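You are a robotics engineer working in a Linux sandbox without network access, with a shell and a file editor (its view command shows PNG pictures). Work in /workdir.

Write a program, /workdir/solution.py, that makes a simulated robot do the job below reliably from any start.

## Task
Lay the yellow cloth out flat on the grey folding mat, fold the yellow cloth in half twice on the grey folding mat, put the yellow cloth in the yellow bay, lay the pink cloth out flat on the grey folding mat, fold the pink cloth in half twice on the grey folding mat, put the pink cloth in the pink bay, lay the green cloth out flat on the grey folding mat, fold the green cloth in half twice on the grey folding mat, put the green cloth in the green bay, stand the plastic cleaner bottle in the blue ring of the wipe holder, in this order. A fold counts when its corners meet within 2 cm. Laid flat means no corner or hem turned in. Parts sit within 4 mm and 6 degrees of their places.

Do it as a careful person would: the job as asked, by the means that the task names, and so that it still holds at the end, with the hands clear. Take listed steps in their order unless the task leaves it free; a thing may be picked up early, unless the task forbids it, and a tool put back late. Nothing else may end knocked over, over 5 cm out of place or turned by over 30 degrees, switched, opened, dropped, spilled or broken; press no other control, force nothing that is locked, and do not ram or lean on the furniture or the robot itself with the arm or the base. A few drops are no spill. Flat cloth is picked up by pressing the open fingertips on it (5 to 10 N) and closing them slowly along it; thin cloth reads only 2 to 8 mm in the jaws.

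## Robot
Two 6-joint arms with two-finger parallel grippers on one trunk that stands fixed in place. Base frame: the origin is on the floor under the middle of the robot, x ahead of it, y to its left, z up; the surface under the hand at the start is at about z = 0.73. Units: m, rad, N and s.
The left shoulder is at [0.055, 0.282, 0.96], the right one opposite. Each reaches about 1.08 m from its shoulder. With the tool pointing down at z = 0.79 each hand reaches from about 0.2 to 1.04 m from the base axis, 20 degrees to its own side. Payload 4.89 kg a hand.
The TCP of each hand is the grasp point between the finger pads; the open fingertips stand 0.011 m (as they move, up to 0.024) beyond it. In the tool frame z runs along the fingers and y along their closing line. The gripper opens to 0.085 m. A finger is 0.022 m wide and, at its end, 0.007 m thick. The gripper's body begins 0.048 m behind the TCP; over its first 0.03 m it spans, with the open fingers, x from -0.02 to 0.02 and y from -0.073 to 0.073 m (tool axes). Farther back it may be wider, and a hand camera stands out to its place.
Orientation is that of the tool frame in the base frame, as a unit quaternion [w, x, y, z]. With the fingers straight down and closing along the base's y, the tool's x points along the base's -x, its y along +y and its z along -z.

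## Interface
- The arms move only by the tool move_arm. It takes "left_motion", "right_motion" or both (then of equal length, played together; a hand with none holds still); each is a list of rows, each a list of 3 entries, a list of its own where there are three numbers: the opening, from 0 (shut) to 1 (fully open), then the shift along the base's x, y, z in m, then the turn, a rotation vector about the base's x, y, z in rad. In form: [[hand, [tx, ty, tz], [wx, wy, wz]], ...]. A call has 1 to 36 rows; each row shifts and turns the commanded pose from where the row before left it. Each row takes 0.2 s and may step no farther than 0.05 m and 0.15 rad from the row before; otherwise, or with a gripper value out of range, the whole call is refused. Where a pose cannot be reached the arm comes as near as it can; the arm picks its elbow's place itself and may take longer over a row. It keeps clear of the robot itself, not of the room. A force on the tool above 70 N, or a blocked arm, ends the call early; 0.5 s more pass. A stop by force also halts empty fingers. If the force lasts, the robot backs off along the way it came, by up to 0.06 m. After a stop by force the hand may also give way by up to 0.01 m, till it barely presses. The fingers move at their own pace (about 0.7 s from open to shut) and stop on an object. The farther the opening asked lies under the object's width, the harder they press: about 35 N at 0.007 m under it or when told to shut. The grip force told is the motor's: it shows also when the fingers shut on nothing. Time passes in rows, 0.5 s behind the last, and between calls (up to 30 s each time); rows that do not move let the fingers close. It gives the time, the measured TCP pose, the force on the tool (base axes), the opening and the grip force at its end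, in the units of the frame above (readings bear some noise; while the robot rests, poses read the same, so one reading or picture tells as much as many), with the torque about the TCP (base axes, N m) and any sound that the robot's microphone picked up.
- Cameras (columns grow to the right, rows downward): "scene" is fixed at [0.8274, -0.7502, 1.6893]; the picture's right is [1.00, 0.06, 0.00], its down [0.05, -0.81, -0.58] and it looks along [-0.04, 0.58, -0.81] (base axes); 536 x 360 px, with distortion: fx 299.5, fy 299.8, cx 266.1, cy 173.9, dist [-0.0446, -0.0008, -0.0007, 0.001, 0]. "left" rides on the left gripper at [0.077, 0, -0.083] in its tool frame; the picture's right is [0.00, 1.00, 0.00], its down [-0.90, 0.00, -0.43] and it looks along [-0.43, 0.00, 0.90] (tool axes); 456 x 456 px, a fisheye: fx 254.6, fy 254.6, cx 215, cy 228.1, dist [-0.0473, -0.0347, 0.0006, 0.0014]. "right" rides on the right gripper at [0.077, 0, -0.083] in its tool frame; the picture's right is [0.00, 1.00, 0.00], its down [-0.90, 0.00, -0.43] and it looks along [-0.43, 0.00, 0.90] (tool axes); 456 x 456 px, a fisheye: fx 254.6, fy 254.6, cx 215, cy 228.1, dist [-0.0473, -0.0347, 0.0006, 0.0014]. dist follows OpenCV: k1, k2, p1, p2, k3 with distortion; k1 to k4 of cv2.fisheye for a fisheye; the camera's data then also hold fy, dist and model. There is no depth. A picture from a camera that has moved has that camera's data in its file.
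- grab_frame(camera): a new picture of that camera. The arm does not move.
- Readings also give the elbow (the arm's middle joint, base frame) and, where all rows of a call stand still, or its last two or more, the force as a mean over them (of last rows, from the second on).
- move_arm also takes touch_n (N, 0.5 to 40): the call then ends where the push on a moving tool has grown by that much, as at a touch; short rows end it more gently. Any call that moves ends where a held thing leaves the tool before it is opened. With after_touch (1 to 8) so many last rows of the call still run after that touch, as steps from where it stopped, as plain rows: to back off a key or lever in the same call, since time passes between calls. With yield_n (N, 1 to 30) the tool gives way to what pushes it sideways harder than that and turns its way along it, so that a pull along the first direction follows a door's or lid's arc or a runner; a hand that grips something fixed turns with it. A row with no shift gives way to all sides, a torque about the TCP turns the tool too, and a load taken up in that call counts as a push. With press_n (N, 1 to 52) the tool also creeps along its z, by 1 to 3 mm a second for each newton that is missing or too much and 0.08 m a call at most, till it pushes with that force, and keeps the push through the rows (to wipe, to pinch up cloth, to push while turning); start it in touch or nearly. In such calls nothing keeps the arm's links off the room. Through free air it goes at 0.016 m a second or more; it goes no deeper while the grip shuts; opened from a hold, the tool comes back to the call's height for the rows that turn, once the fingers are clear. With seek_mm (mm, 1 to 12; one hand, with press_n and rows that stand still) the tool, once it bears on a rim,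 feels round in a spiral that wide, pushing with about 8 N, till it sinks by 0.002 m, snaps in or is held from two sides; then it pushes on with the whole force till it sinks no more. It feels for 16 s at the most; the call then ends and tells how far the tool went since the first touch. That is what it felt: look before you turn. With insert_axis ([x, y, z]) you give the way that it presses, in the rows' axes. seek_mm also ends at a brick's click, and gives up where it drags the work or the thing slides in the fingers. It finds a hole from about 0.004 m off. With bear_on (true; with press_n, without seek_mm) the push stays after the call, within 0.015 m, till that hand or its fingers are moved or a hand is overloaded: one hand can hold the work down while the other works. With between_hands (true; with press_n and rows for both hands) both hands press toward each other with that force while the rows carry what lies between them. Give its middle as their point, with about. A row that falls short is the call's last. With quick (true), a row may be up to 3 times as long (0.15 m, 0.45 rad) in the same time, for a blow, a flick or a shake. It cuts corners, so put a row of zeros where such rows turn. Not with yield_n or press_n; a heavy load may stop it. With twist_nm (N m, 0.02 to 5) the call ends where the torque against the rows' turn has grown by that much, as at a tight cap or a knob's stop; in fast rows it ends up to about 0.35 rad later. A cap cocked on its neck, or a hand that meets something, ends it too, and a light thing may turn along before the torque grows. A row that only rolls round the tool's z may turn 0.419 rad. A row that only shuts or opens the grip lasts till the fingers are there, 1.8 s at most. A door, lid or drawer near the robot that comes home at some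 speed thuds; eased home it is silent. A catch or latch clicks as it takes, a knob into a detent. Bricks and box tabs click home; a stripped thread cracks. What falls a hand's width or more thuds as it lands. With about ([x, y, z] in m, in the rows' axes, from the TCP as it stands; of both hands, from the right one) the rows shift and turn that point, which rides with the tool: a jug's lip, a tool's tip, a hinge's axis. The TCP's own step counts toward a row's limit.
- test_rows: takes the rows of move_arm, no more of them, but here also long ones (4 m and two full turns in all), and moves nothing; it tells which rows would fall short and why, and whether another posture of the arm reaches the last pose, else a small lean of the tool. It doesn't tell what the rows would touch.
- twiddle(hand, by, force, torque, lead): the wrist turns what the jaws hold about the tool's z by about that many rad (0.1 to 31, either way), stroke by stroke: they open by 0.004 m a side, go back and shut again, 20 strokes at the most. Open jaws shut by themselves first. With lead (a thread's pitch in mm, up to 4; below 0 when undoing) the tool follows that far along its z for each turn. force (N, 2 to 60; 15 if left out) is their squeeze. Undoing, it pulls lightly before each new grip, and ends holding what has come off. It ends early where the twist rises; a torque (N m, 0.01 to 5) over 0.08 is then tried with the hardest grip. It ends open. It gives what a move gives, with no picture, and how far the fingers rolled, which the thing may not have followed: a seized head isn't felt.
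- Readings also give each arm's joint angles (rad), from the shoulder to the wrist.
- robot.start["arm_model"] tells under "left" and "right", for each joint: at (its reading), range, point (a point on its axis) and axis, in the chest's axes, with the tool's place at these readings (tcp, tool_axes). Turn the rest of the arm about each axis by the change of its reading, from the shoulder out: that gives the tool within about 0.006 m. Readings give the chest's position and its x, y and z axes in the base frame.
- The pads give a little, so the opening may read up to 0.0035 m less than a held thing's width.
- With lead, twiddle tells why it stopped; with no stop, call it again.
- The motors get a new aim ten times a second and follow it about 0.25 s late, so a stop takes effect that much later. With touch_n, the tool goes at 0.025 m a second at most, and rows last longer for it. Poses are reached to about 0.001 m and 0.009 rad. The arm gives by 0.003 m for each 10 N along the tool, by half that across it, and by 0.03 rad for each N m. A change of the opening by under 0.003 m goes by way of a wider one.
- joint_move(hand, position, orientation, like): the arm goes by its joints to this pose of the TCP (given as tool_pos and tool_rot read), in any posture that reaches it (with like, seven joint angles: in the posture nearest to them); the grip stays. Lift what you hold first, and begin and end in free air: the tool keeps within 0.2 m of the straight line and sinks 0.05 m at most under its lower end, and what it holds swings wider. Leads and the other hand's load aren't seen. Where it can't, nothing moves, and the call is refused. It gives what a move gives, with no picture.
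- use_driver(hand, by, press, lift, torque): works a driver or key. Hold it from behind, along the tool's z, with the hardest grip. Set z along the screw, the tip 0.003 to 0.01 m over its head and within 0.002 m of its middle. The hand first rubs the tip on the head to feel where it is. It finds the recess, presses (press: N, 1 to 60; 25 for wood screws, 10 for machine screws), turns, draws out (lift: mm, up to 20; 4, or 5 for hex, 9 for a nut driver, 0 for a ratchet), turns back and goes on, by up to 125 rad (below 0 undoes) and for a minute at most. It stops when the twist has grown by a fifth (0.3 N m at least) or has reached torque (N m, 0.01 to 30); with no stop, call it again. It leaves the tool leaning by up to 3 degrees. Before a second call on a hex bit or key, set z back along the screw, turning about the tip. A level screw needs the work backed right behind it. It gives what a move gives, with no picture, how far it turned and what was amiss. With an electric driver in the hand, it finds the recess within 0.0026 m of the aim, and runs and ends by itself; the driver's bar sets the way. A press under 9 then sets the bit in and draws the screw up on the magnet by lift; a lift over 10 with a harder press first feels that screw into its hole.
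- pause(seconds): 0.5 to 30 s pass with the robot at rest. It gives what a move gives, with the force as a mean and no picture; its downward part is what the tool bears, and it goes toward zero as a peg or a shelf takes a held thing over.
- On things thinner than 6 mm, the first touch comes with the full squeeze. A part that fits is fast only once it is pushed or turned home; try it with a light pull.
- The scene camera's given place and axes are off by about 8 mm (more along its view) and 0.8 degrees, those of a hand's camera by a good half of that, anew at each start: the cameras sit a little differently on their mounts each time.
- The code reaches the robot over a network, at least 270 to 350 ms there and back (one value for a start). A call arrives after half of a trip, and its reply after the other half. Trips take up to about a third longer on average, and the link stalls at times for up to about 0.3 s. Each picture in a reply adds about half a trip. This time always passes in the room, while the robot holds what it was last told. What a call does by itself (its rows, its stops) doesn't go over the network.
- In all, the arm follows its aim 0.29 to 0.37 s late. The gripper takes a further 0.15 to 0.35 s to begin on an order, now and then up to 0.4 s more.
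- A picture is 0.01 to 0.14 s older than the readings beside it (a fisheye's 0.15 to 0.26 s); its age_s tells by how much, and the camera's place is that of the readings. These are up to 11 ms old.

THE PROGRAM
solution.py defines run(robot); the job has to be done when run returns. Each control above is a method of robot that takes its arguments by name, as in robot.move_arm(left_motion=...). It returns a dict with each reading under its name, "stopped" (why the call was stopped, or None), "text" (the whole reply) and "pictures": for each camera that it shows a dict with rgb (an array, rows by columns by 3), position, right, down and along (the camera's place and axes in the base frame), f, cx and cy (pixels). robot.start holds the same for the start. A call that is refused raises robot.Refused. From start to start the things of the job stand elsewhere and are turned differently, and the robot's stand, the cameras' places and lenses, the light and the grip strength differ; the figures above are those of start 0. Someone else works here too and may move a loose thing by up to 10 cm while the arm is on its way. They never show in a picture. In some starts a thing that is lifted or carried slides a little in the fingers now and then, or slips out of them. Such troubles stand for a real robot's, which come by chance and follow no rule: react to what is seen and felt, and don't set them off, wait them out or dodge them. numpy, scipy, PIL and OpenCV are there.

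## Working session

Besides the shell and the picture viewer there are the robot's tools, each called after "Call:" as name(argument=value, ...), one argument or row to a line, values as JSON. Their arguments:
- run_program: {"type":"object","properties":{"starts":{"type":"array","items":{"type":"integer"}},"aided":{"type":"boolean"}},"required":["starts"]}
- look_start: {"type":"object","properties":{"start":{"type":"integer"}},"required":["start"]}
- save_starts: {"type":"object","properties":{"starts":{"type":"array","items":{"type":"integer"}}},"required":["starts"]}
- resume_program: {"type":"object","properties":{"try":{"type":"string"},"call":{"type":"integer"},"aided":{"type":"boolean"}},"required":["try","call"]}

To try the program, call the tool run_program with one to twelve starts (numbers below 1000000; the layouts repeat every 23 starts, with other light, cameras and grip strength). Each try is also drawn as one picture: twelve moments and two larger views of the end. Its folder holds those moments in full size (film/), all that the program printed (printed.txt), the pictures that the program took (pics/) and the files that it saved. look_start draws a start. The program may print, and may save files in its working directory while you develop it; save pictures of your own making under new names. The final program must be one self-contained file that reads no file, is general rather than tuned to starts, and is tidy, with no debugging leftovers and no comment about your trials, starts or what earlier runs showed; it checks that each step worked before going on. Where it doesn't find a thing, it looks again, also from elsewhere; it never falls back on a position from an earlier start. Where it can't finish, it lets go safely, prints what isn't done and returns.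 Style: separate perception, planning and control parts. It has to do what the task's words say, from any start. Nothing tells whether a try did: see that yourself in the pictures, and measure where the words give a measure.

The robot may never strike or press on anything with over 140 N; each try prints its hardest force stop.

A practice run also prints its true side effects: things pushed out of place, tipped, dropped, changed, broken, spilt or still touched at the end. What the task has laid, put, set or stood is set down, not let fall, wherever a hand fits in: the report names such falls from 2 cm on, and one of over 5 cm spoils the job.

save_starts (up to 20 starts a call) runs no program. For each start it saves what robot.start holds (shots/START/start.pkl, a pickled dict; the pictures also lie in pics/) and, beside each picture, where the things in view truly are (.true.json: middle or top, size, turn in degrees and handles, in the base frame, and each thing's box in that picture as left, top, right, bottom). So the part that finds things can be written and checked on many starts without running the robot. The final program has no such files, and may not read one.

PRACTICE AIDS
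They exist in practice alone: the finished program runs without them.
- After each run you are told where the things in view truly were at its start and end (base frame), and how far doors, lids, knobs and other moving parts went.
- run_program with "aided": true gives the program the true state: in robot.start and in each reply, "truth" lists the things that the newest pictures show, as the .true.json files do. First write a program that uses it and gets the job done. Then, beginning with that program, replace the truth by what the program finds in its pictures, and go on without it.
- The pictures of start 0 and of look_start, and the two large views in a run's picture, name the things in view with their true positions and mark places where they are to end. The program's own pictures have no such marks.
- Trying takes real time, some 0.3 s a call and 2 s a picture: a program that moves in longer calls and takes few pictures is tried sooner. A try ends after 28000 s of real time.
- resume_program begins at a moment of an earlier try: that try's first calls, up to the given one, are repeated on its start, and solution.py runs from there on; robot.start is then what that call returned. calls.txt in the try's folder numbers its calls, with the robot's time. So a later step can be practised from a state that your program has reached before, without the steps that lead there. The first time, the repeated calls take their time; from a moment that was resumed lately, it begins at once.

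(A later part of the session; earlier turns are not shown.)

```bash
cd /workdir && cat src/1_common.py && cat src/2_perception.py
```

```text
"""Flattens three cloths, folds each twice, puts each in its bay and stands the bottle in its ring.

Three parts follow the shared helpers: perception (pictures to things on the table), planning
(things to grips and paths) and control (paths to robot calls, with a check after each step).
"""
from contextlib import suppress
from dataclasses import dataclass, field, replace
from itertools import combinations, product

import cv2
import numpy as np
from scipy.optimize import least_squares
from scipy.spatial.transform import Rotation
import time, pickle  #DBG
LOGF = []  #DBG
def log(*a):  #DBG
    if not LOGF: LOGF.append(open('log.txt', 'w'))  #DBG
    print(*[np.round(x, 4).tolist() if isinstance(x, np.ndarray) else round(float(x), 4) if isinstance(x, (float, np.floating)) else x for x in a], file=LOGF[0], flush=True)  #DBG
OPT = {}  #DBG

HANDS = ("left", "right")
SIDE = {"left": 1.0, "right": -1.0}
OTHER = {"left": "right", "right": "left"}
CLOTHS = ("yellow", "pink", "green")
UP = np.array([0.0, 0.0, 1.0])

TABLE_Z = 0.73
TABLE_MIDDLE, TABLE_HALF = np.array([0.9, -0.12]), np.array([0.33, 0.66])     # the part that is searched
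MAT_Z = TABLE_Z + 0.003
HOLDER_FLOOR_Z = TABLE_Z + 0.005
HOLDER_WALL = 0.013         # its thickness
BAY_FRAME = 0.015
BOTTLE_WIDTH = 0.05
CAP_HEIGHT = 0.122          # of the cap's middle over the bottle's foot
CLOTH_SIDE = 0.256
CLOTH_THICKNESS = 0.0012


def norm(v):
    return np.linalg.norm(v, axis=-1)


def unit(v):
    v = np.asarray(v, float)
    return v / np.maximum(norm(v), 1e-12)[..., None]


def heading(angle):
    return np.array([np.cos(angle), np.sin(angle)])


def bearing(v):
    return np.arctan2(v[..., 1], v[..., 0])


def wrap(angle, period=2 * np.pi):
    return (angle + period / 2) % period - period / 2


def perp(v):
    return np.array([-v[1], v[0]])


def turned(v, angle):
    return np.cos(angle) * v + np.sin(angle) * perp(v)


def cross(a, b):
    return a[..., 0] * b[..., 1] - a[..., 1] * b[..., 0]


def at(xy, z):
    return np.array([xy[0], xy[1], z])


def bell(x, width):
    return np.exp(-(x / width) ** 2)


@dataclass
class Square:
    """A square lying level at height z."""
    centre: np.ndarray
    yaw: float
    side: float
    z: float

    def point(self, ahead, left=0.0):
        return self.centre + ahead * heading(self.yaw) + left * perp(heading(self.yaw))

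    def normals(self):
        return np.array([heading(self.yaw + k * np.pi / 2) for k in range(4)])

    def outside(self, xy):
        """How far points lie outside the square; below zero inside it."""
        return ((np.asarray(xy) - self.centre) @ self.normals().T).max(-1) - self.side / 2


# ======================================================================================
# Perception
# ======================================================================================

# Hue, its tolerance (degrees) and the least saturation of each colour.
COLOURS = {"yellow": (47, 17, 0.38), "pink": (338, 24, 0.2), "green": (138, 35, 0.24),
           "blue": (212, 22, 0.4), "orange": (14, 14, 0.55)}


class View:
    """One picture with its camera model; mount is the camera's shift and turn in its own axes."""

    def __init__(self, camera, picture, mount=np.zeros(6)):
        self.camera = camera
        self.rgb = np.asarray(picture["rgb"])
        self.fisheye = picture.get("model") == "fisheye"
        self.focal = np.array([picture["f"], picture.get("fy", picture["f"])])
        self.centre = np.array([picture["cx"], picture["cy"]])
        self.dist = np.array(picture.get("dist", np.zeros(5)), float)
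        self.given_place = np.array(picture["position"], float)
        self.given_axes = Rotation.from_matrix([picture["right"], picture["down"], picture["along"]]).as_matrix()
        self.correct(mount)

    def correct(self, mount):
        self.place = self.given_place + mount[:3] @ self.given_axes
        self.axes = Rotation.from_rotvec(mount[3:]).as_matrix().T @ self.given_axes

    def project(self, points):
        x, y, z = np.moveaxis((np.asarray(points, float) - self.place) @ self.axes.T, -1, 0)
        k = self.dist
        if self.fisheye:
            r = np.maximum(np.hypot(x, y), 1e-9)
            angle = np.arctan2(r, z)
            t = np.minimum(angle, 1.25) ** 2
            scale = angle * (1 + t * (k[0] + t * (k[1] + t * (k[2] + t * k[3])))) / r
            u, v = x * scale, y * scale
        else:
            x, y = x / np.maximum(z, 1e-3), y / np.maximum(z, 1e-3)
            t = np.minimum(x * x + y * y, 2.5)
            scale = 1 + t * (k[0] + t * (k[1] + t * k[4]))
            u = x * scale + 2 * k[2] * x * y + k[3] * (t + 2 * x * x)
            v = y * scale + k[2] * (t + 2 * y * y) + 2 * k[3] * x * y
        return np.stack([u, v], -1) * self.focal + self.centre

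    def rays(self, pixels):
        pixels = np.asarray(pixels, float).reshape(-1, 1, 2)
        matrix = np.array([[self.focal[0], 0, self.centre[0]], [0, self.focal[1], self.centre[1]], [0, 0, 1]])
        undistort = cv2.fisheye.undistortPoints if self.fisheye else cv2.undistortPoints
        flat = undistort(pixels, matrix, self.dist)[:, 0]
        return unit(np.c_[flat, np.ones(len(flat))] @ self.axes)

    def on_plane(self, pixels, z):
        rays = self.rays(pixels)
        return (self.place + rays * ((z - self.place[2]) / rays[:, 2])[:, None])[:, :2]


class Grid:
    """A top view of part of the table: rows run along -x, columns along -y."""

    def __init__(self, centre, half, step):
        half = np.broadcast_to(half, 2)
        self.step = step
        self.corner = np.asarray(centre[:2], float) + half
        self.shape = tuple(int(round(2 * h / step)) for h in half)

    def xy(self, pixels):
        return self.corner - np.asarray(pixels, float)[..., ::-1] * self.step

    def pixels(self, xy):
        return ((self.corner - np.asarray(xy, float)) / self.step)[..., ::-1]

    def warp(self, view, z, cell=8):
        """The picture as it would look from above if all that it shows lay at height z."""
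        rows, cols = (n // cell + 3 for n in self.shape)
        xy = self.xy(np.moveaxis(np.indices((rows, cols))[::-1], 0, -1) * cell - (cell + 1) / 2)
        coarse = view.project(np.dstack([xy, np.full((rows, cols), z)])).astype(np.float32)
        fine = cv2.resize(coarse, None, fx=cell, fy=cell)[cell:cell + self.shape[0], cell:cell + self.shape[1]]
        return cv2.remap(view.rgb, np.ascontiguousarray(fine), None, cv2.INTER_LINEAR).astype(np.float32)

    def fill(self, mask, square, value, margin=0.0):
        reach = square.side / 2 + margin
        corners = [square.point(a * reach, b * reach) for a, b in ((1, 1), (1, -1), (-1, -1), (-1, 1))]
        cv2.fillPoly(mask, [np.round(self.pixels(corners)).astype(np.int32)], value)


def sample(image, pixels):
    return cv2.remap(image, np.asarray(pixels, np.float32), None, cv2.INTER_LINEAR)


def balanced(image):
    """The picture with the colour cast of its greys taken out, scaled to 0..1."""
    few = image[::5, ::5].reshape(-1, 3).astype(np.float32)
    grey = few[(few.min(1) > 40) & (few.max(1) < 245) & (np.ptp(few, axis=1) < 0.2 * few.max(1))]
    gain = 1 / np.median(grey / grey.mean(1, keepdims=True), axis=0) if len(grey) > 50 else np.ones(3)
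    return (image * (gain / 255).astype(np.float32)).astype(np.float32)


def colour_mask(image, colour):
    """Where a balanced picture has this colour; a blurred border is cut halfway."""
    hue, tolerance, saturation = COLOURS[colour]
    h, s, v = cv2.split(cv2.cvtColor(cv2.GaussianBlur(image, (0, 0), 0.8), cv2.COLOR_RGB2HSV))
    loose = (np.abs(wrap(h - hue, 360)) < tolerance) & (v > 0.07)
    core = loose & (s > saturation)
    if core.sum() < 20:
        return core.astype(np.uint8)
    chroma = s * v
    mask = loose & ((chroma > 0.5 * np.median(chroma[core])) | (s > 0.8 * np.median(s[core])))
    return mask.astype(np.uint8) & cv2.dilate(core.astype(np.uint8), np.ones((5, 5)))


def blobs(mask):
    """The outer contours of a mask, the largest first."""
    return sorted(cv2.findContours(mask, cv2.RETR_EXTERNAL, cv2.CHAIN_APPROX_NONE)[0],
                  key=cv2.contourArea, reverse=True)


def area_of(polygon):
    return cross(polygon, np.roll(polygon, -1, 0)).sum() / 2


def outline_of(mask, grid):
    """The border of the largest blob: smoothed, counterclockwise, a point each millimetre."""
    found = blobs(mask)
    if not found or cv2.contourArea(found[0]) * grid.step ** 2 < 0.002:
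        return None
    points = grid.xy(found[0][:, 0])
    points = sum(w * np.roll(points, k, 0) for k, w in zip(range(-2, 3), (1, 2, 3, 2, 1))) / 9
    points = points if area_of(points) > 0 else points[::-1]
    closed = np.vstack([points, points[:1]])
    run = np.r_[0, np.cumsum(norm(np.diff(closed, axis=0)))]
    even = np.linspace(0, run[-1], int(run[-1] / 0.001), endpoint=False)
    points = np.c_[np.interp(even, run, closed[:, 0]), np.interp(even, run, closed[:, 1])]
    along = unit(np.roll(points, -2, 0) - np.roll(points, 2, 0))
    return points + 0.5 * grid.step * np.c_[along[:, 1], -along[:, 0]]


def fit_line(points):
    """A point on the line through the points, and its direction from the first toward the last."""
    x, y, px, py = cv2.fitLine((points * 1000).astype(np.float32), cv2.DIST_HUBER, 1.0, 0.01, 0.01).ravel()
    direction = np.array([x, y], float)
    return np.array([px, py], float) / 1000, direction * (1 if direction @ (points[-1] - points[0]) > 0 else -1)


def meet(line, other):
    (p, d), (q, e) = line, other
    return p + d * cross(q - p, e) / (cross(d, e) or 1e-9)


def triangulate(places, rays):
    """The point nearest to all the rays, and its greatest distance from one of them."""
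    across = [np.eye(3) - np.outer(ray, ray) for ray in rays]
    point = np.linalg.lstsq(sum(across), sum(m @ p for m, p in zip(across, places)), rcond=None)[0]
    return point, max(norm(m @ (point - p)) for m, p in zip(across, places))


# ---------------------------------------------------------------- the mat and the cameras

def find_mat(view):
    """The large plain light square on the table, roughly."""
    grid = Grid(TABLE_MIDDLE, TABLE_HALF, 0.003)
    top = cv2.GaussianBlur(grid.warp(view, TABLE_Z), (0, 0), 0.8)
    grey = top.mean(2)
    plain = np.ptp(top, axis=2) < 0.22 * grey
    best, best_fill = None, 0.85
    for level in range(70, 220, 15):
        mask = cv2.morphologyEx((plain & (grey > level)).astype(np.uint8), cv2.MORPH_OPEN, np.ones((9, 9)))
        for contour in blobs(mask):
            box = grid.xy(cv2.boxPoints(cv2.minAreaRect(contour)))
            sides = norm(box[1:3] - box[:2])
            fill = cv2.contourArea(contour) * grid.step ** 2 / max(sides.max(), 1e-3) ** 2
            if 1.05 * CLOTH_SIDE < sides.min() and sides.max() < 1.8 * CLOTH_SIDE and fill > best_fill:
                best = Square(box.mean(0), wrap(bearing(box[1] - box[0]), np.pi / 2), sides.mean(), MAT_Z)
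                best_fill = fill
    return best


def mat_edge_pixels(view, mat, span):
    """Pixels where the light mat meets the dark table, and the number of the side that each lies on."""
    grey = view.rgb.astype(np.float32).mean(2)
    chroma = np.ptp(view.rgb, axis=2).astype(np.float32)
    across = np.arange(-span, span, 0.0005)
    pixels, sides = [], []
    for side, normal in enumerate(mat.normals()):
        feet = mat.centre + mat.side * (normal / 2 + np.outer(np.linspace(-0.46, 0.46, 24), perp(normal)))
        xy = feet[:, None] + across[:, None] * normal
        scan = view.project(np.dstack([xy, np.full(xy.shape[:2], mat.z)]))
        level, tint = sample(grey, scan), sample(chroma, scan)
        drop = -cv2.Sobel(cv2.GaussianBlur(level, (13, 1), 2.0), cv2.CV_32F, 1, 0, ksize=1)
        for i, j in enumerate(drop.argmax(1)):
            if not 9 <= j < len(across) - 9:
                continue
            inner, outer = level[i, j - 9], level[i, j + 9]
            if 0.25 * inner < outer < 0.75 * inner and tint[i, j - 9:j + 9].max() < 0.22 * inner:
                before, peak, after = drop[i, j - 1:j + 2]
                shift = 0.5 * (before - after) / min(before - 2 * peak + after, -1e-6)
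                pixels.append(scan[i, j] + shift * (scan[i, j + 1] - scan[i, j]))
                sides.append(side)
    return np.reshape(pixels, (-1, 2)), np.array(sides, int)


def calibrate(views, mat):
    """Fits the mat (at its known height) and the hand cameras' mounts to the mat's edges in the views."""
    guess = np.r_[mat.centre, mat.yaw, mat.side, np.zeros(12)]
    doubt = np.r_[np.ones(4), ([0.004] * 3 + [0.007] * 3) * 2]

    def apply(x):
        mounts = {"left": x[4:10], "right": x[10:]}
        for view in views:
            view.correct(mounts[view.camera])
        return Square(x[:2], x[2], x[3], mat.z), mounts

    def misfit(x, edges):
        square = apply(x)[0]
        parts = [(x - guess) / doubt]
        for view, (pixels, sides) in zip(views, edges):
            if len(sides):
                out = ((view.on_plane(pixels, mat.z) - square.centre) * square.normals()[sides]).sum(1)
                parts.append((out - square.side / 2) / 0.001)
        return np.concatenate(parts)

    x = guess
    for span in (0.024, 0.009):
        square = apply(x)[0]
        edges = [mat_edge_pixels(view, square, span) for view in views]
        x = least_squares(misfit, x, args=(edges,), loss="cauchy", f_scale=100 * span, x_scale=0.003, max_nfev=15).x
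    return apply(x)


def find_brink(views, mat):
    """How far the table reaches in front of the mat's middle: there its tint gives way to the floor's."""
    out = mat.side / 2 + np.arange(0.006, 0.12, 0.001)
    xy = np.array([[mat.point(-ahead, left) for ahead in out] for left in np.linspace(-0.4, 0.4, 30) * mat.side])
    change = np.zeros(len(out) - 8)
    for view in views:
        colour = sample(view.rgb.astype(np.float32), view.project(np.dstack([xy, np.full(xy.shape[:2], TABLE_Z)])))
        seen, warmth = colour.min(2) > 15, np.log((colour[..., 0] + 1) / (colour[..., 2] + 1))
        change += np.median(np.where(seen[:, 8:] & seen[:, :-8], warmth[:, 8:] - warmth[:, :-8], 0), axis=0)
    return out[4 + np.convolve(np.abs(change), np.ones(7), "same").argmax()]


# ---------------------------------------------------------------- cloth

@dataclass
class Tip:
    """A point where a cloth's outline turns sharply outward."""
    xy: np.ndarray
    legs: np.ndarray        # the directions in which the outline leaves it
    angle: float            # between the legs
    straight: float         # how far both legs run straight
    height: float = 0.0     # above the surface

    @property
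    def outward(self):
        return -unit(self.legs.sum(0))

    @property
    def cornerness(self):
        """0..1: how much it looks like a real corner of the cloth lying flat."""
        square = bell(self.angle - np.pi / 2, 0.3)
        return square * min(self.straight / 0.04, 1) * (0.3 + 0.7 * bell(max(self.height, 0), 0.012))


def find_tips(outline):
    ahead, behind = np.roll(outline, -10, 0) - outline, outline - np.roll(outline, 10, 0)
    turn = wrap(bearing(ahead) - bearing(behind))
    peaks = (turn > 0.5) & (turn >= np.max([np.roll(turn, k) for k in range(-9, 10)], axis=0))
    tips = []
    for i in np.flatnonzero(peaks):
        lines, straight = [], []
        for way in (1, -1):
            leg = outline[(i + way * np.arange(4, 70)) % len(outline)]
            point, direction = fit_line(leg[:19])
            strays = np.abs(cross(leg - point, direction)) > 0.001 + 0.08 * norm(leg - leg[0])
            lines.append((point, direction))
            straight.append(0.001 * (4 + np.argmax(np.r_[strays, True])))
        legs = np.array([direction for _, direction in lines])
        apex = meet(*lines)
        sharp = norm(apex - outline[i]) < 0.0045
        tips.append(Tip(apex if sharp else outline[i], legs, np.arccos(np.clip(legs[0] @ legs[1], -1, 1)),
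                        min(straight) * (1 if sharp else 0.4)))
    return tips


def pair_tips(views, tip_sets, z):
    """The tips that both views show, placed in space."""
    matches = []
    for (i, a), (j, b) in product(*map(enumerate, tip_sets)):
        if norm(a.xy - b.xy) < 0.04 and a.outward @ b.outward > 0.6:
            rays = [unit(at(tip.xy, z) - view.place) for tip, view in zip((a, b), views)]
            point, miss = triangulate([view.place for view in views], rays)
            if miss < 0.003 and -0.007 < point[2] - z < 0.05:
                matches.append((miss + 0.1 * abs(point[2] - z), i, j, point))
    tips, used = [], set()
    for _, i, j, point in sorted(matches, key=lambda match: match[0]):
        if not used & {(0, i), (1, j)}:
            used |= {(0, i), (1, j)}
            a, b = tip_sets[0][i], tip_sets[1][j]
            angle = max(a.angle, b.angle, key=lambda value: abs(value - np.pi / 2))
            tips.append(Tip(point[:2], unit(a.legs + b.legs), (a.angle + b.angle + angle) / 3,
                            (a.straight + b.straight) / 2, point[2] - z))
    return tips


@dataclass
class Quad:
    """Four straight sides fitted to an outline."""
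    corners: np.ndarray     # counterclockwise
    gaps: np.ndarray        # from each corner to the outline
    stray: float            # the outline's greatest distance from the sides

    @property
    def centre(self):
        return self.corners.mean(0)

    @property
    def sides(self):
        return norm(np.roll(self.corners, -1, 0) - self.corners)

    @property
    def middles(self):
        return (np.roll(self.corners, -1, 0) + self.corners) / 2

    @property
    def normals(self):
        along = unit(np.roll(self.corners, -1, 0) - self.corners)
        return np.c_[along[:, 1], -along[:, 0]]

    @property
    def skew(self):
        return np.abs((self.normals * np.roll(self.normals, 1, 0)).sum(1)).max()


def fit_quad(outline):
    box = cv2.boxPoints(cv2.minAreaRect((outline * 1000).astype(np.float32))).astype(float) / 1000
    quad = Quad(box if area_of(box) > 0 else box[::-1], np.zeros(4), 0.0)
    for _ in range(2):
        lines = []
        nearest = (outline @ quad.normals.T - (quad.middles * quad.normals).sum(1)).argmax(1)
        for k in range(4):
            along = (outline - quad.middles[k]) @ perp(quad.normals[k])
            points = outline[(nearest == k) & (np.abs(along) < 0.42 * quad.sides[k])]
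            lines.append(fit_line(points) if len(points) > 20 else (quad.middles[k], perp(quad.normals[k])))
        quad.corners = np.array([meet(lines[k - 1], lines[k]) for k in range(4)])
    quad.gaps = norm(outline[:, None] - quad.corners).min(0)
    quad.stray = np.abs((outline @ quad.normals.T - (quad.middles * quad.normals).sum(1)).max(1)).max()
    return quad


@dataclass
class Cloth:
    """A cloth as seen from above."""
    outline: np.ndarray
    tips: list
    shade: np.ndarray       # the shadow beside each point of the outline: hardly any where a hem lies flat
    others: np.ndarray      # points of the other cloths nearby

    def __post_init__(self):
        self.area = area_of(self.outline)
        moments = cv2.moments((self.outline * 1000).astype(np.float32))
        self.centre = np.array([moments["m10"], moments["m01"]]) / moments["m00"] / 1000
        self.quad = fit_quad(self.outline)
        for corner in self.hem_crossings():
            if not any(tip.cornerness > 0.6 and norm(tip.xy - corner.xy) < 0.012 for tip in self.tips):
                self.tips = [tip for tip in self.tips if norm(tip.xy - corner.xy) > 0.035] + [corner]

    def hem_crossings(self):
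        """The points where two long straight hems would meet squarely, though the corner itself may be ragged."""
        corners = self.quad.corners
        for k, corner in enumerate(corners):
            legs = unit(corners[[k - 1, k - 3]] - corner)
            probes = corner + np.linspace(0.04, 0.13, 8)[:, None, None] * legs
            stray = norm(probes[..., None, :] - self.outline).min(-1).max()
            if self.quad.gaps[k] < 0.022 and stray < 0.006 and abs(legs[0] @ legs[1]) < 0.28:
                yield Tip(corner, legs, np.arccos(legs[0] @ legs[1]), 0.03)

    def index(self, xy):
        return int(norm(self.outline - xy).argmin())

    def border_point(self, xy):
        return self.outline[self.index(xy)]

    def border(self, a, b):
        """The numbers of the outline's points from a to b, the shorter way round."""
        first, count = self.index(a), len(self.outline)
        span = (self.index(b) - first + count // 2) % count - count // 2
        return (first + np.arange(0, span + np.sign(span + 0.5), np.sign(span + 0.5)).astype(int)) % count

    def run(self, tip, way):
        """The outline from a tip on (way: 1 or -1), as far as it goes without a bend."""
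        points = self.outline[(self.index(tip.xy) + way * np.arange(int(1000 * CLOTH_SIDE))) % len(self.outline)]
        course = bearing(points[14:] - points[:-14])[3:]
        bends = np.abs(wrap(course - course[6])) > 0.33
        return points[:10 + np.argmax(np.r_[bends, True])]

    def room(self, xy):
        """How far a point is from the other cloths."""
        return norm(self.others - xy).min() if len(self.others) else 1.0


def edge_shade(views, outline, z):
    """How much darker the surface is right beside each point of an outline than a little farther out."""
    along = unit(np.roll(outline, -4, 0) - np.roll(outline, 4, 0))
    out = np.c_[along[:, 1], -along[:, 0]]
    xy = outline[:, None] + np.arange(0.001, 0.018, 0.001)[:, None] * out[:, None]
    shades, facing = [], []
    for view in views:
        level = sample(view.rgb.max(2).astype(np.float32), view.project(np.dstack([xy, np.full(xy.shape[:2], z)])))
        level = cv2.GaussianBlur(level, (1, 13), 0, sigmaY=3)
        shades.append(1 - level[:, :6].min(1) / np.maximum(level[:, 11:].mean(1), 1))
        facing.append(((view.place[:2] - outline) * out).sum(1))
    return np.clip(np.where(facing[0] > facing[1], *shades), 0, 0.4)


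def cloth_mask(top, colour, grid, bay):
    """Where a top view has this colour, less the narrow frame of the bay that has it too."""
    mask = cv2.morphologyEx(colour_mask(top, colour), cv2.MORPH_CLOSE, np.ones((3, 3)))
    away = np.ones(grid.shape, np.uint8)
    grid.fill(away, bay, 0, HOLDER_WALL)
    if (mask > away).any():
        width = int(1.7 * BAY_FRAME / grid.step) | 1
        away |= cv2.morphologyEx(mask, cv2.MORPH_OPEN, np.ones((width, width)))
    return mask & away


def find_cloth(views, colour, grid, z, bays):
    """The cloth of this colour in two views."""
    tops = [balanced(grid.warp(view, z + CLOTH_THICKNESS)) for view in views]
    masks = [cloth_mask(top, colour, grid, bays[colour]) for top in tops]
    both = outline_of(masks[0] & masks[1], grid)
    if both is None:
        return None
    tips = pair_tips(views, [find_tips(outline_of(mask, grid)) for mask in masks], z + CLOTH_THICKNESS)
    for tip in find_tips(both):
        if all(norm(tip.xy - known.xy) > 0.015 for known in tips):
            tips.append(replace(tip, straight=0.5 * tip.straight, height=0.01))
    others = np.zeros((0, 2))
    for other in set(CLOTHS) - {colour}:
        mask = colour_mask(np.ascontiguousarray(tops[0][::4, ::4]), other)
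        points = grid.xy(4 * np.argwhere(cv2.morphologyEx(mask, cv2.MORPH_OPEN, np.ones((3, 3))))[:, ::-1])
        others = np.vstack([others, points[bays[other].outside(points) > HOLDER_WALL]])
    return Cloth(both, tips, edge_shade(views, both, z), others)


def spot_cloth(views, colour, bay):
    """The middle of the largest patch of this colour on the table in any of the views."""
    grid = Grid(TABLE_MIDDLE, TABLE_HALF, 0.004)
    patches = []
    for view in views:
        mask = cloth_mask(balanced(grid.warp(view, TABLE_Z + 0.01)), colour, grid, bay)
        patches += blobs(cv2.morphologyEx(mask, cv2.MORPH_OPEN, np.ones((5, 5))))[:1]
    patch = max(patches, key=cv2.contourArea, default=None)
    if patch is None or cv2.contourArea(patch) * grid.step ** 2 < 0.003:
        return None
    return grid.xy(patch[:, 0].mean(0))


def is_flat(cloth):
    """Whether all four hems lie out straight at their full length."""
    quad = cloth.quad
    return (quad.sides.min() > CLOTH_SIDE - 0.012 and quad.sides.max() < 1.1 * CLOTH_SIDE and quad.skew < 0.12
            and quad.gaps.max() < 0.008 and quad.stray < 0.009)


def is_folded(cloth, folds):
    """Whether the outline is that of the cloth halved once or twice, with its layers on each other."""
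    quad = cloth.quad
    sides = np.roll(quad.sides, -quad.sides.argmin())
    excess = sides - CLOTH_SIDE / np.array([2, folds, 2, folds])
    return (excess.min() > -0.014 and excess.max() < 0.0095 and quad.skew < 0.15
            and quad.gaps.max() < 0.013 and quad.stray < 0.011)


def is_stowed(views, colour, bay):
    """Whether a folded cloth covers the middle of its bay and keeps within the walls."""
    grid = Grid(bay.centre, bay.side / 2 + 0.04, 0.001)
    masks = [colour_mask(balanced(grid.warp(view, bay.z + 0.004)), colour) for view in views]
    middle, within = np.zeros((2, *grid.shape), np.uint8)
    grid.fill(middle, bay, 1, -BAY_FRAME - 0.003)
    grid.fill(within, bay, 1, 0.004)
    covered, beyond = (masks[0] & masks[1] & middle).sum(), ((masks[0] & masks[1]) > within).sum()
    log('STOWED', covered * grid.step ** 2 / (CLOTH_SIDE / 2) ** 2, beyond * grid.step ** 2)  #DBG
    return covered * grid.step ** 2 > 0.8 * (CLOTH_SIDE / 2) ** 2 and beyond * grid.step ** 2 < 0.0002


# ---------------------------------------------------------------- the holder and the bottle

def find_bay(view, colour):
    """The square that a frame of this colour marks on the holder's floor."""
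    grid = Grid(TABLE_MIDDLE, TABLE_HALF, 0.0015)
    mask = colour_mask(balanced(grid.warp(view, HOLDER_FLOOR_Z)), colour)
    count, labels, boxes, _ = cv2.connectedComponentsWithStats(1 - mask, connectivity=4)
    for label in range(1, count):
        if 0.008 < boxes[label, cv2.CC_STAT_AREA] * grid.step ** 2 < 0.04:
            outline = outline_of((labels == label).astype(np.uint8), grid)
            quad = fit_quad(outline)
            if np.ptp(quad.sides) < 0.012 and quad.skew < 0.1 and quad.stray < 0.008:
                yaw = np.angle(np.exp(4j * bearing(quad.normals)).sum()) / 4
                return Square(quad.centre, yaw, quad.sides.mean() + 2 * BAY_FRAME, HOLDER_FLOOR_Z)
    return None


def coloured_blobs(view, colour):
    mask = colour_mask(balanced(view.rgb), colour)
    return [contour for contour in blobs(mask) if cv2.contourArea(contour) > 12]


@dataclass
class Ring:
    centre: np.ndarray
    radius: float           # outside
    top: float


def find_ring(views, near):
    """Fits an upright cylinder to the blue patch near a point, as all the views show it."""
    borders = []
    for view in views:
        for contour in coloured_blobs(view, "blue"):
            pixels = contour[:, 0].astype(float)
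            xy = view.on_plane(pixels, HOLDER_FLOOR_Z + 0.02)
            if 0.002 < abs(area_of(xy)) < 0.012 and norm(xy.mean(0) - near) < 0.3:
                borders.append((view, pixels + 0.5 * unit(pixels - pixels.mean(0)), xy.mean(0)))
                break
    if not borders:
        return None
    feet = np.vstack([view.on_plane(pixels, HOLDER_FLOOR_Z) for view, pixels, _ in borders])
    slopes = np.vstack([view.on_plane(pixels, HOLDER_FLOOR_Z + 1) for view, pixels, _ in borders]) - feet

    def misfit(x):
        rise = np.clip(((x[:2] - feet) * slopes).sum(1) / (slopes ** 2).sum(1), 0, x[3])
        return norm(feet + rise[:, None] * slopes - x[:2]) - x[2]

    fit = least_squares(misfit, [*borders[0][2], 0.035, 0.03], loss="soft_l1", f_scale=0.001)
    return Ring(fit.x[:2], fit.x[2], HOLDER_FLOOR_Z + fit.x[3]) if np.median(np.abs(fit.fun)) < 0.003 else None


def cap_sights(view):
    """The ray to each orange patch, and the angle that the patch spans."""
    for contour in coloured_blobs(view, "orange")[:8]:
        moments = cv2.moments(contour)
        middle = np.array([moments["m10"], moments["m01"]]) / moments["m00"]
        yield view.rays(middle)[0], np.sqrt(moments["m00"] + len(contour) / 2) / view.focal[0]


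def shows_cap(view, cap):
    """Whether the bottle's cap is still at this point."""
    distance = norm(cap - view.place)
    log('SHOWS', [(round(norm(view.place + distance * ray - cap), 4), round(width * distance, 4)) for ray, width in cap_sights(view)])  #DBG
    return any(norm(view.place + distance * ray - cap) < 0.01 and 0.018 < width * distance < 0.034
               for ray, width in cap_sights(view))


def find_cap(views):
    """The middle of the bottle's orange cap, from the two views that place it best."""
    sights = [(view, *sight) for view in views for sight in cap_sights(view)]
    best, least = None, np.inf
    for pair in combinations(sights, 2):
        (a, ray_a, _), (b, ray_b, _) = pair
        parallax = norm(np.cross(ray_a, ray_b))
        if a is b or parallax < 0.2:
            continue
        point, miss = triangulate([a.place, b.place], [ray_a, ray_b])
        widths = [width * (point - view.place) @ ray for view, ray, width in pair]
        on_table = (np.abs(point[:2] - TABLE_MIDDLE) < TABLE_HALF).all() and -0.01 < point[2] - TABLE_Z < 0.22
        if on_table and miss < 0.015 and 0.016 < min(widths) and max(widths) < 0.04:
            doubt = (miss + 0.004 * sum(norm(point - view.place) for view in (a, b))) / parallax
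            if doubt < least:
                best, least = point, doubt
    return best
```

```bash
cd /workdir && cat src/3_planning.py | head -330
```

```text
# ======================================================================================
# Planning
# ======================================================================================

OPEN = 0.085
PINCH_GAP = 0.038           # fingers that start closer together often slide over the cloth
SHOULDER = {hand: np.array([0.06, 0.42 * SIDE[hand], 0.96]) for hand in HANDS}
UPPER_ARM, FOREARM, WRIST_OFFSET, WRIST_LINK, TOOL_LENGTH = 0.425, 0.392, 0.134, 0.1, 0.242
YAW_RANGE = 2.6             # how far a hand may be turned from its arm's heading
SHELF = np.array([0.775, 0.5])      # the arms stay out of the room beyond this x and y
BOTTLE_GRIP = 0.078         # how far over its foot the bottle is held
LEVEL = np.zeros(2)

# Balls that cover a hand with its camera: x, y, z in the tool frame, and the radius.
HAND_BALLS = np.array([[0, 0.018, 0, 0.02], [0, -0.018, 0, 0.02], [0, 0.048, -0.055, 0.025],
                       [0, -0.048, -0.055, 0.025], [0, 0, -0.1, 0.048], [0, 0, -0.16, 0.048],
                       [0.072, 0, -0.1, 0.038], [-0.04, 0, -0.125, 0.038], [0, 0, -0.26, 0.062]])


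def tip_length(gap):
    """How far the fingertips stand beyond the TCP."""
    return 0.024 - 0.013 * (gap / OPEN) ** 2.5


def lean_matrix(lean):
    return cv2.Rodrigues(np.array([lean[1], -lean[0], 0.0]))[0]


@dataclass
class Pose:
    """A hand pointing down, turned by yaw, its fingers then swung toward lean by |lean| rad.

    The fingers close across heading(yaw); the camera sits behind them, seen along that heading.
    """
    pos: np.ndarray
    yaw: float
    gap: float
    lean: np.ndarray

    @classmethod
    def measured(cls, position, quaternion, gap, near_yaw):
        axes = Rotation.from_quat(np.roll(quaternion, -1)).as_matrix()
        lean = unit(axes[:2, 2]) * np.arccos(np.clip(-axes[2, 2], -1, 1))
        yaw = bearing(-lean_matrix(lean).T @ axes[:, 0])
        return cls(np.array(position, float), near_yaw + wrap(yaw - near_yaw), gap, lean)

    @property
    def axes(self):
        c, s = heading(self.yaw)
        return lean_matrix(self.lean) @ np.array([[-c, -s, 0], [-s, c, 0], [0, 0, -1]])

    @property
    def axis(self):
        return -lean_matrix(self.lean)[:, 2]

    @property
    def tip(self):
        return self.pos + tip_length(self.gap) * self.axis

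    def moved(self, shift=0.0, gap=None):
        return replace(self, pos=self.pos + shift, gap=self.gap if gap is None else gap)

    def toward(self, goal, share):
        return Pose(self.pos + share * (goal.pos - self.pos), self.yaw + share * (goal.yaw - self.yaw),
                    goal.gap, self.lean + share * (goal.lean - self.lean))


def finger_dip(pose):
    """How far the lowest corner of a leaning hand's fingertips lies under their middle."""
    return 0.011 * abs(pose.axes[2, 0]) + (pose.gap / 2 + 0.007) * abs(pose.axes[2, 1])


def arm_heading(hand, point):
    out = point[:2] - SHOULDER[hand][:2]
    return bearing(out) + SIDE[hand] * np.arcsin(WRIST_OFFSET / max(norm(out), 0.14))


def wrist_points(hand, pose):
    """The three wrist joints, from the hand back to the forearm."""
    axis = pose.axis
    flange = pose.pos - TOOL_LENGTH * axis
    x, y = perp(heading(arm_heading(hand, flange)))
    middle = flange - WRIST_LINK * unit([-axis[2] * y, axis[2] * x, axis[0] * y - axis[1] * x])
    return flange, middle, middle + SIDE[hand] * WRIST_OFFSET * np.array([x, y, 0])


def spare_reach(hand, pose):
    return UPPER_ARM + FOREARM - norm(wrist_points(hand, pose)[2] - SHOULDER[hand])


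def arm_balls(hand, pose):
    """Balls that cover a hand, its wrist and its forearm."""
    flange, middle, wrist = wrist_points(hand, pose)
    span, back = norm(SHOULDER[hand] - wrist), unit(SHOULDER[hand] - wrist)
    cosine = min((FOREARM ** 2 + span ** 2 - UPPER_ARM ** 2) / (2 * FOREARM * span), 1)
    forearm = cosine * back + np.sqrt(1 - cosine ** 2) * unit(UP - back[2] * back)
    links = [flange, middle, (middle + wrist) / 2, wrist] + [wrist + s * forearm for s in (0.08, 0.16, 0.24)]
    return (np.vstack([pose.pos + HAND_BALLS[:, :3] @ pose.axes.T, links]),
            np.r_[HAND_BALLS[:, 3], np.full(len(links), 0.062)])


def reaching(hand, tip, yaw, gap, lean=LEVEL, way=None, spare=0.012):
    """The pose with the fingertips at tip, leaned further (toward way) as far as the reach needs."""
    way = heading(arm_heading(hand, tip)) if way is None else way
    for extra in np.arange(0, 1.0, 0.03):
        pose = Pose(tip, yaw, gap, lean + extra * way)
        pose = pose.moved(-tip_length(gap) * pose.axis)
        if spare_reach(hand, pose) >= spare:
            break
    return pose


def awkwardness(poses):
    """How far the hands are turned from where their cameras point away from each other."""
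    return sum(abs(pose.yaw + 0.6 * SIDE[hand]) for hand, pose in poses.items())


def steps(poses, stages, stride=0.045):
    """Both hands' poses, row by row, through the stages; a stage maps hands to their next poses."""
    for stage in stages:
        goal = {**poses, **stage}
        count = int(np.ceil(max(max(norm(goal[h].pos - poses[h].pos) / stride, 1,
                                    (abs(goal[h].yaw - poses[h].yaw) + norm(goal[h].lean - poses[h].lean)) / 0.145)
                                for h in HANDS)))
        for i in range(1, count + 1):
            yield {hand: poses[hand].toward(goal[hand], i / count) for hand in HANDS}
        poses = goal


def lay_track(hang, brush, last=0.003):
    """The fingertips' distance from their end and their height while they lay hanging cloth down.

    The track starts flat enough for the surface to brush the hem backward.
    """
    return [(hang + brush, hang + 0.02), (hang + brush - 0.07, hang - 0.03), (0.025, last + 0.017), (0.0, last)]


@dataclass
class Grip:
    """A pinch. Its directions are those at pick-up; they turn with the hand."""
    xy: np.ndarray          # where the fingertips come down, midway between them
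    ridge: np.ndarray       # along the pleat that they raise
    facing: np.ndarray      # what has to point forward when the cloth is laid
    inward: np.ndarray      # the step to a second try
    gap: float = PINCH_GAP
    stroke: np.ndarray = None       # draws the pleat flat on letting go
    lean: np.ndarray = field(default_factory=LEVEL.copy)
    drift: np.ndarray = None        # the hand's shift while the fingers shut
    peel: np.ndarray = None         # first slides the top layer this far, to bare the one under it
    least: float = 0.0              # the opening reads at least this much when all the layers are held


@dataclass
class Handling:
    """One go at a cloth. Approach, lift and lay are lists of stages."""
    grips: dict
    approach: list
    lift: list
    lay: list
    strokes: dict           # with which the hands flatten their pleats as they let go
    way: np.ndarray         # in which the cloth is laid
    stretch: float = 0.0    # how far two hands may part to pull the cloth taut before they lay it


@dataclass
class Tow:
    """Both hands press on the cloth and slide it over the table, which leaves no pleat."""
    grips: dict
    approach: list
    slide: dict
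    trailing: list          # where the two other corners end up


@dataclass
class Progress:
    """What is known of a cloth beyond what the pictures show."""
    folds: int = None               # as last seen; None while it is neither flat nor neatly folded
    crease: np.ndarray = None       # the side on which the last fold has left its crease
    held: list = field(default_factory=list)        # the points by which it was last laid
    missed: list = field(default_factory=list)      # where pinches have failed since
    towed: bool = False


class Planner:
    """Finds poses and paths that the arms can reach without meeting each other, the bottle or the shelf."""

    def __init__(self):
        self.mat = None
        self.brink = None
        self.bays = {}
        self.cap = None
        self.random = np.random.default_rng(0)

    # ------------------------------------------------------------ free motion

    def clear(self, poses):
        balls = {hand: arm_balls(hand, pose) for hand, pose in poses.items()}
        for hand, (points, radii) in balls.items():
            pose = poses[hand]
            if spare_reach(hand, pose) < 0.002 or abs(pose.yaw - arm_heading(hand, pose.pos)) > YAW_RANGE:
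                return False
            if (norm(np.maximum(SHELF - points[:, :2], 0)) < radii + 0.005).any():
                return False
            if self.cap is not None:
                over = np.maximum(points[:, 2] - self.cap[2], 0)
                if (np.hypot(norm(points[:, :2] - self.cap[:2]), over) < radii + 0.035).any():
                    return False
        if len(balls) < 2:
            return True
        (a, a_radii), (b, b_radii) = balls.values()
        return (norm(a[:, None] - b) - a_radii[:, None] - b_radii).min() > 0.012

    def passable(self, poses, stages):
        return all(self.clear(row) for row in list(steps(poses, stages))[:0:-2])

    def park(self, hand):
        return reaching(hand, np.array([0.6, 0.42 * SIDE[hand] - 0.04, TABLE_Z + 0.27]), 0.0, OPEN)

    def route(self, poses, goal):
        """Stages through free air to the goal, or None."""
        parked = {hand: self.park(hand) for hand in HANDS}
        for via in ([], *([{hand: pose}] for hand, pose in goal.items()), [parked]):
            if self.passable(poses, via + [{**poses, **goal}]):
                return via + [{**poses, **goal}]
        return None

    def lookout(self, hand, xy, yaw=0.0, height=0.235):
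        """A pose over a spot, drawn back toward the robot as far as it takes to be clear."""
        for back in np.arange(0, 0.3, 0.03):
            pose = reaching(hand, at(xy, TABLE_Z + height) - [back, 0, 0], yaw, OPEN)
            if self.clear({hand: pose}):
                break
        return pose

    def watch(self):
        """Both hands over the mat, where their cameras see all of it."""
        return {hand: self.lookout(hand, self.mat.centre + [0.01, 0.11 * SIDE[hand]]) for hand in HANDS}

    def calibration_poses(self):
        return [{hand: self.lookout(hand, self.mat.centre + [-0.06, apart * SIDE[hand]], yaw * SIDE[hand], height)
                 for hand in HANDS} for apart, yaw, height in ((0.16, 0.9, 0.26), (0.13, -0.9, 0.19))]

    def viewpoints(self, xy, hand=None):
        """A hand and two goals from which its camera sees a spot, with the other hand away."""
        hand = hand or ("left" if xy[1] > self.mat.centre[1] else "right")
        middle = np.clip(xy, [0.6, -0.6], [0.92, SHELF[1] - 0.2])
        return hand, [{hand: self.lookout(hand, middle + [0, side * SIDE[hand]]), OTHER[hand]: self.park(OTHER[hand])}
                      for side in (0.07, -0.07)]

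    # ------------------------------------------------------------ pinching and laying

    def inland(self, xy):
        """How far points lie from the table's front edge."""
        return (xy - self.mat.centre) @ heading(self.mat.yaw) + self.brink

    def off_holder(self, xy):
        """How far points lie outside the nearest bay; below zero in one."""
        return np.min([bay.outside(xy) for bay in self.bays.values()], axis=0)

    def floor(self, grip):
        """The height of the surface under a grip, or None where a finger would meet a wall or miss the table."""
        reach = grip.gap / 2 + 0.007
        points = np.array([grip.xy + a * 0.011 * grip.ridge + b * reach * perp(grip.ridge)
                           for a in (-1, 1) for b in np.linspace(-1, 1, 5)])
        outside = self.off_holder(points)
        if outside.min() > HOLDER_WALL + 0.004 and self.inland(points).min() > 0:
            return self.mat.z
        return HOLDER_FLOOR_Z if outside.max() < -0.003 else None

    def pinch_poses(self, hand, grip):
        """The poses just over the cloth in which a hand can make this grip."""
        ahead, z = arm_heading(hand, grip.xy), self.floor(grip)
        for yaw in ahead + wrap(bearing(grip.ridge) + np.array([0, np.pi]) - ahead) if z else ():
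            way = heading(ahead + wrap(yaw - ahead, np.pi))
            pose = reaching(hand, at(grip.xy, z + 0.003), yaw, grip.gap, grip.lean, way, spare=0.006)
            if norm(pose.lean - grip.lean) < 0.45 and self.clear({hand: pose}):
                yield pose.moved(finger_dip(pose) * UP)

    def approach(self, poses, pinches):
        over = {hand: reaching(hand, pose.tip + 0.07 * UP, pose.yaw, pose.gap, pose.lean) for hand, pose in pinches.items()}
        stages = self.route(poses, {**{hand: self.park(hand) for hand in HANDS}, **over})
        return stages and stages + [{hand: pose.moved(0.01 * UP) for hand, pose in pinches.items()}, pinches]

    def carry(self, poses, grips, end, way, track, z=None, tilt=0.0, stretch=0.0):
        """The go that lifts the cloth at these grips and lays it toward way along a track, or None.

        The point midway between the hands ends at end, and the hands then lean ahead by tilt.
        """
        z = self.mat.z if z is None else z
        middle = np.mean([grip.xy for grip in grips.values()], axis=0)
        over_holder = self.off_holder([middle, end]).min() < 0
        facing = sum(grip.facing for grip in grips.values())
        if len(grips) == 2:
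            normal = perp(grips["left"].xy - middle)
            facing = normal * np.sign(normal @ facing)
        turn = wrap(bearing(way) - bearing(facing))
        spins = {hand: turn + wrap(bearing(way) - bearing(grip.facing) - turn) for hand, grip in grips.items()}

        def held(pinches, point, share=1.0, lean=LEVEL):
            stage = {}
            for hand, grip in grips.items():
                pose = reaching(hand, point + at(turned(grip.xy - middle, share * turn), 0),
                                pinches[hand].yaw + share * spins[hand], 0.0, turned(grip.lean, share * turn) + lean)
                stage[hand] = pose.moved(finger_dip(pose) * UP)
            return stage

        choices = [dict(zip(grips, choice)) for choice in product(*(self.pinch_poses(*item) for item in grips.items()))]
        for pinches in sorted(choices, key=awkwardness):
            points = [at(end - back * way, z + height) for back, height in track]
            lay = [held(pinches, point, lean=-way * tilt * (1 - back / track[0][0])) for point, (back, _) in zip(points, track)]
            if not (self.clear(pinches) and all(self.clear(stage) for stage in lay)):
                continue
            raised = at(middle, points[0][2] if over_holder else min(z + 0.13, points[0][2]))
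            shares = (0.0, 0.35, 0.7) if abs(turn) > 0.4 else (0.0,)
            lift = [held(pinches, raised + share * (points[0] - raised), share) for share in shares] + lay[:1]
            approach = self.approach(poses, pinches)
            if approach and self.passable(approach[-3], approach[-2:] + lift + lay[1:]):
                strokes = {hand: turned(grip.stroke, spins[hand]) for hand, grip in grips.items() if grip.stroke is not None}
                return Handling(grips, approach, lift, lay[1:], strokes, way, stretch)
        return None

    # ------------------------------------------------------------ laying flat

    def lanes(self):
        """The end and the direction of each line along which a cloth can be drawn out over the mat."""
        for slant, side in product((0.65, -0.65, 0.0), (1, -1)):
            way = side * heading(self.mat.yaw + np.pi / 2 + slant)
            middle = self.mat.point(-0.025, 0.005) if slant else self.mat.point(-0.05, 0.06)
```

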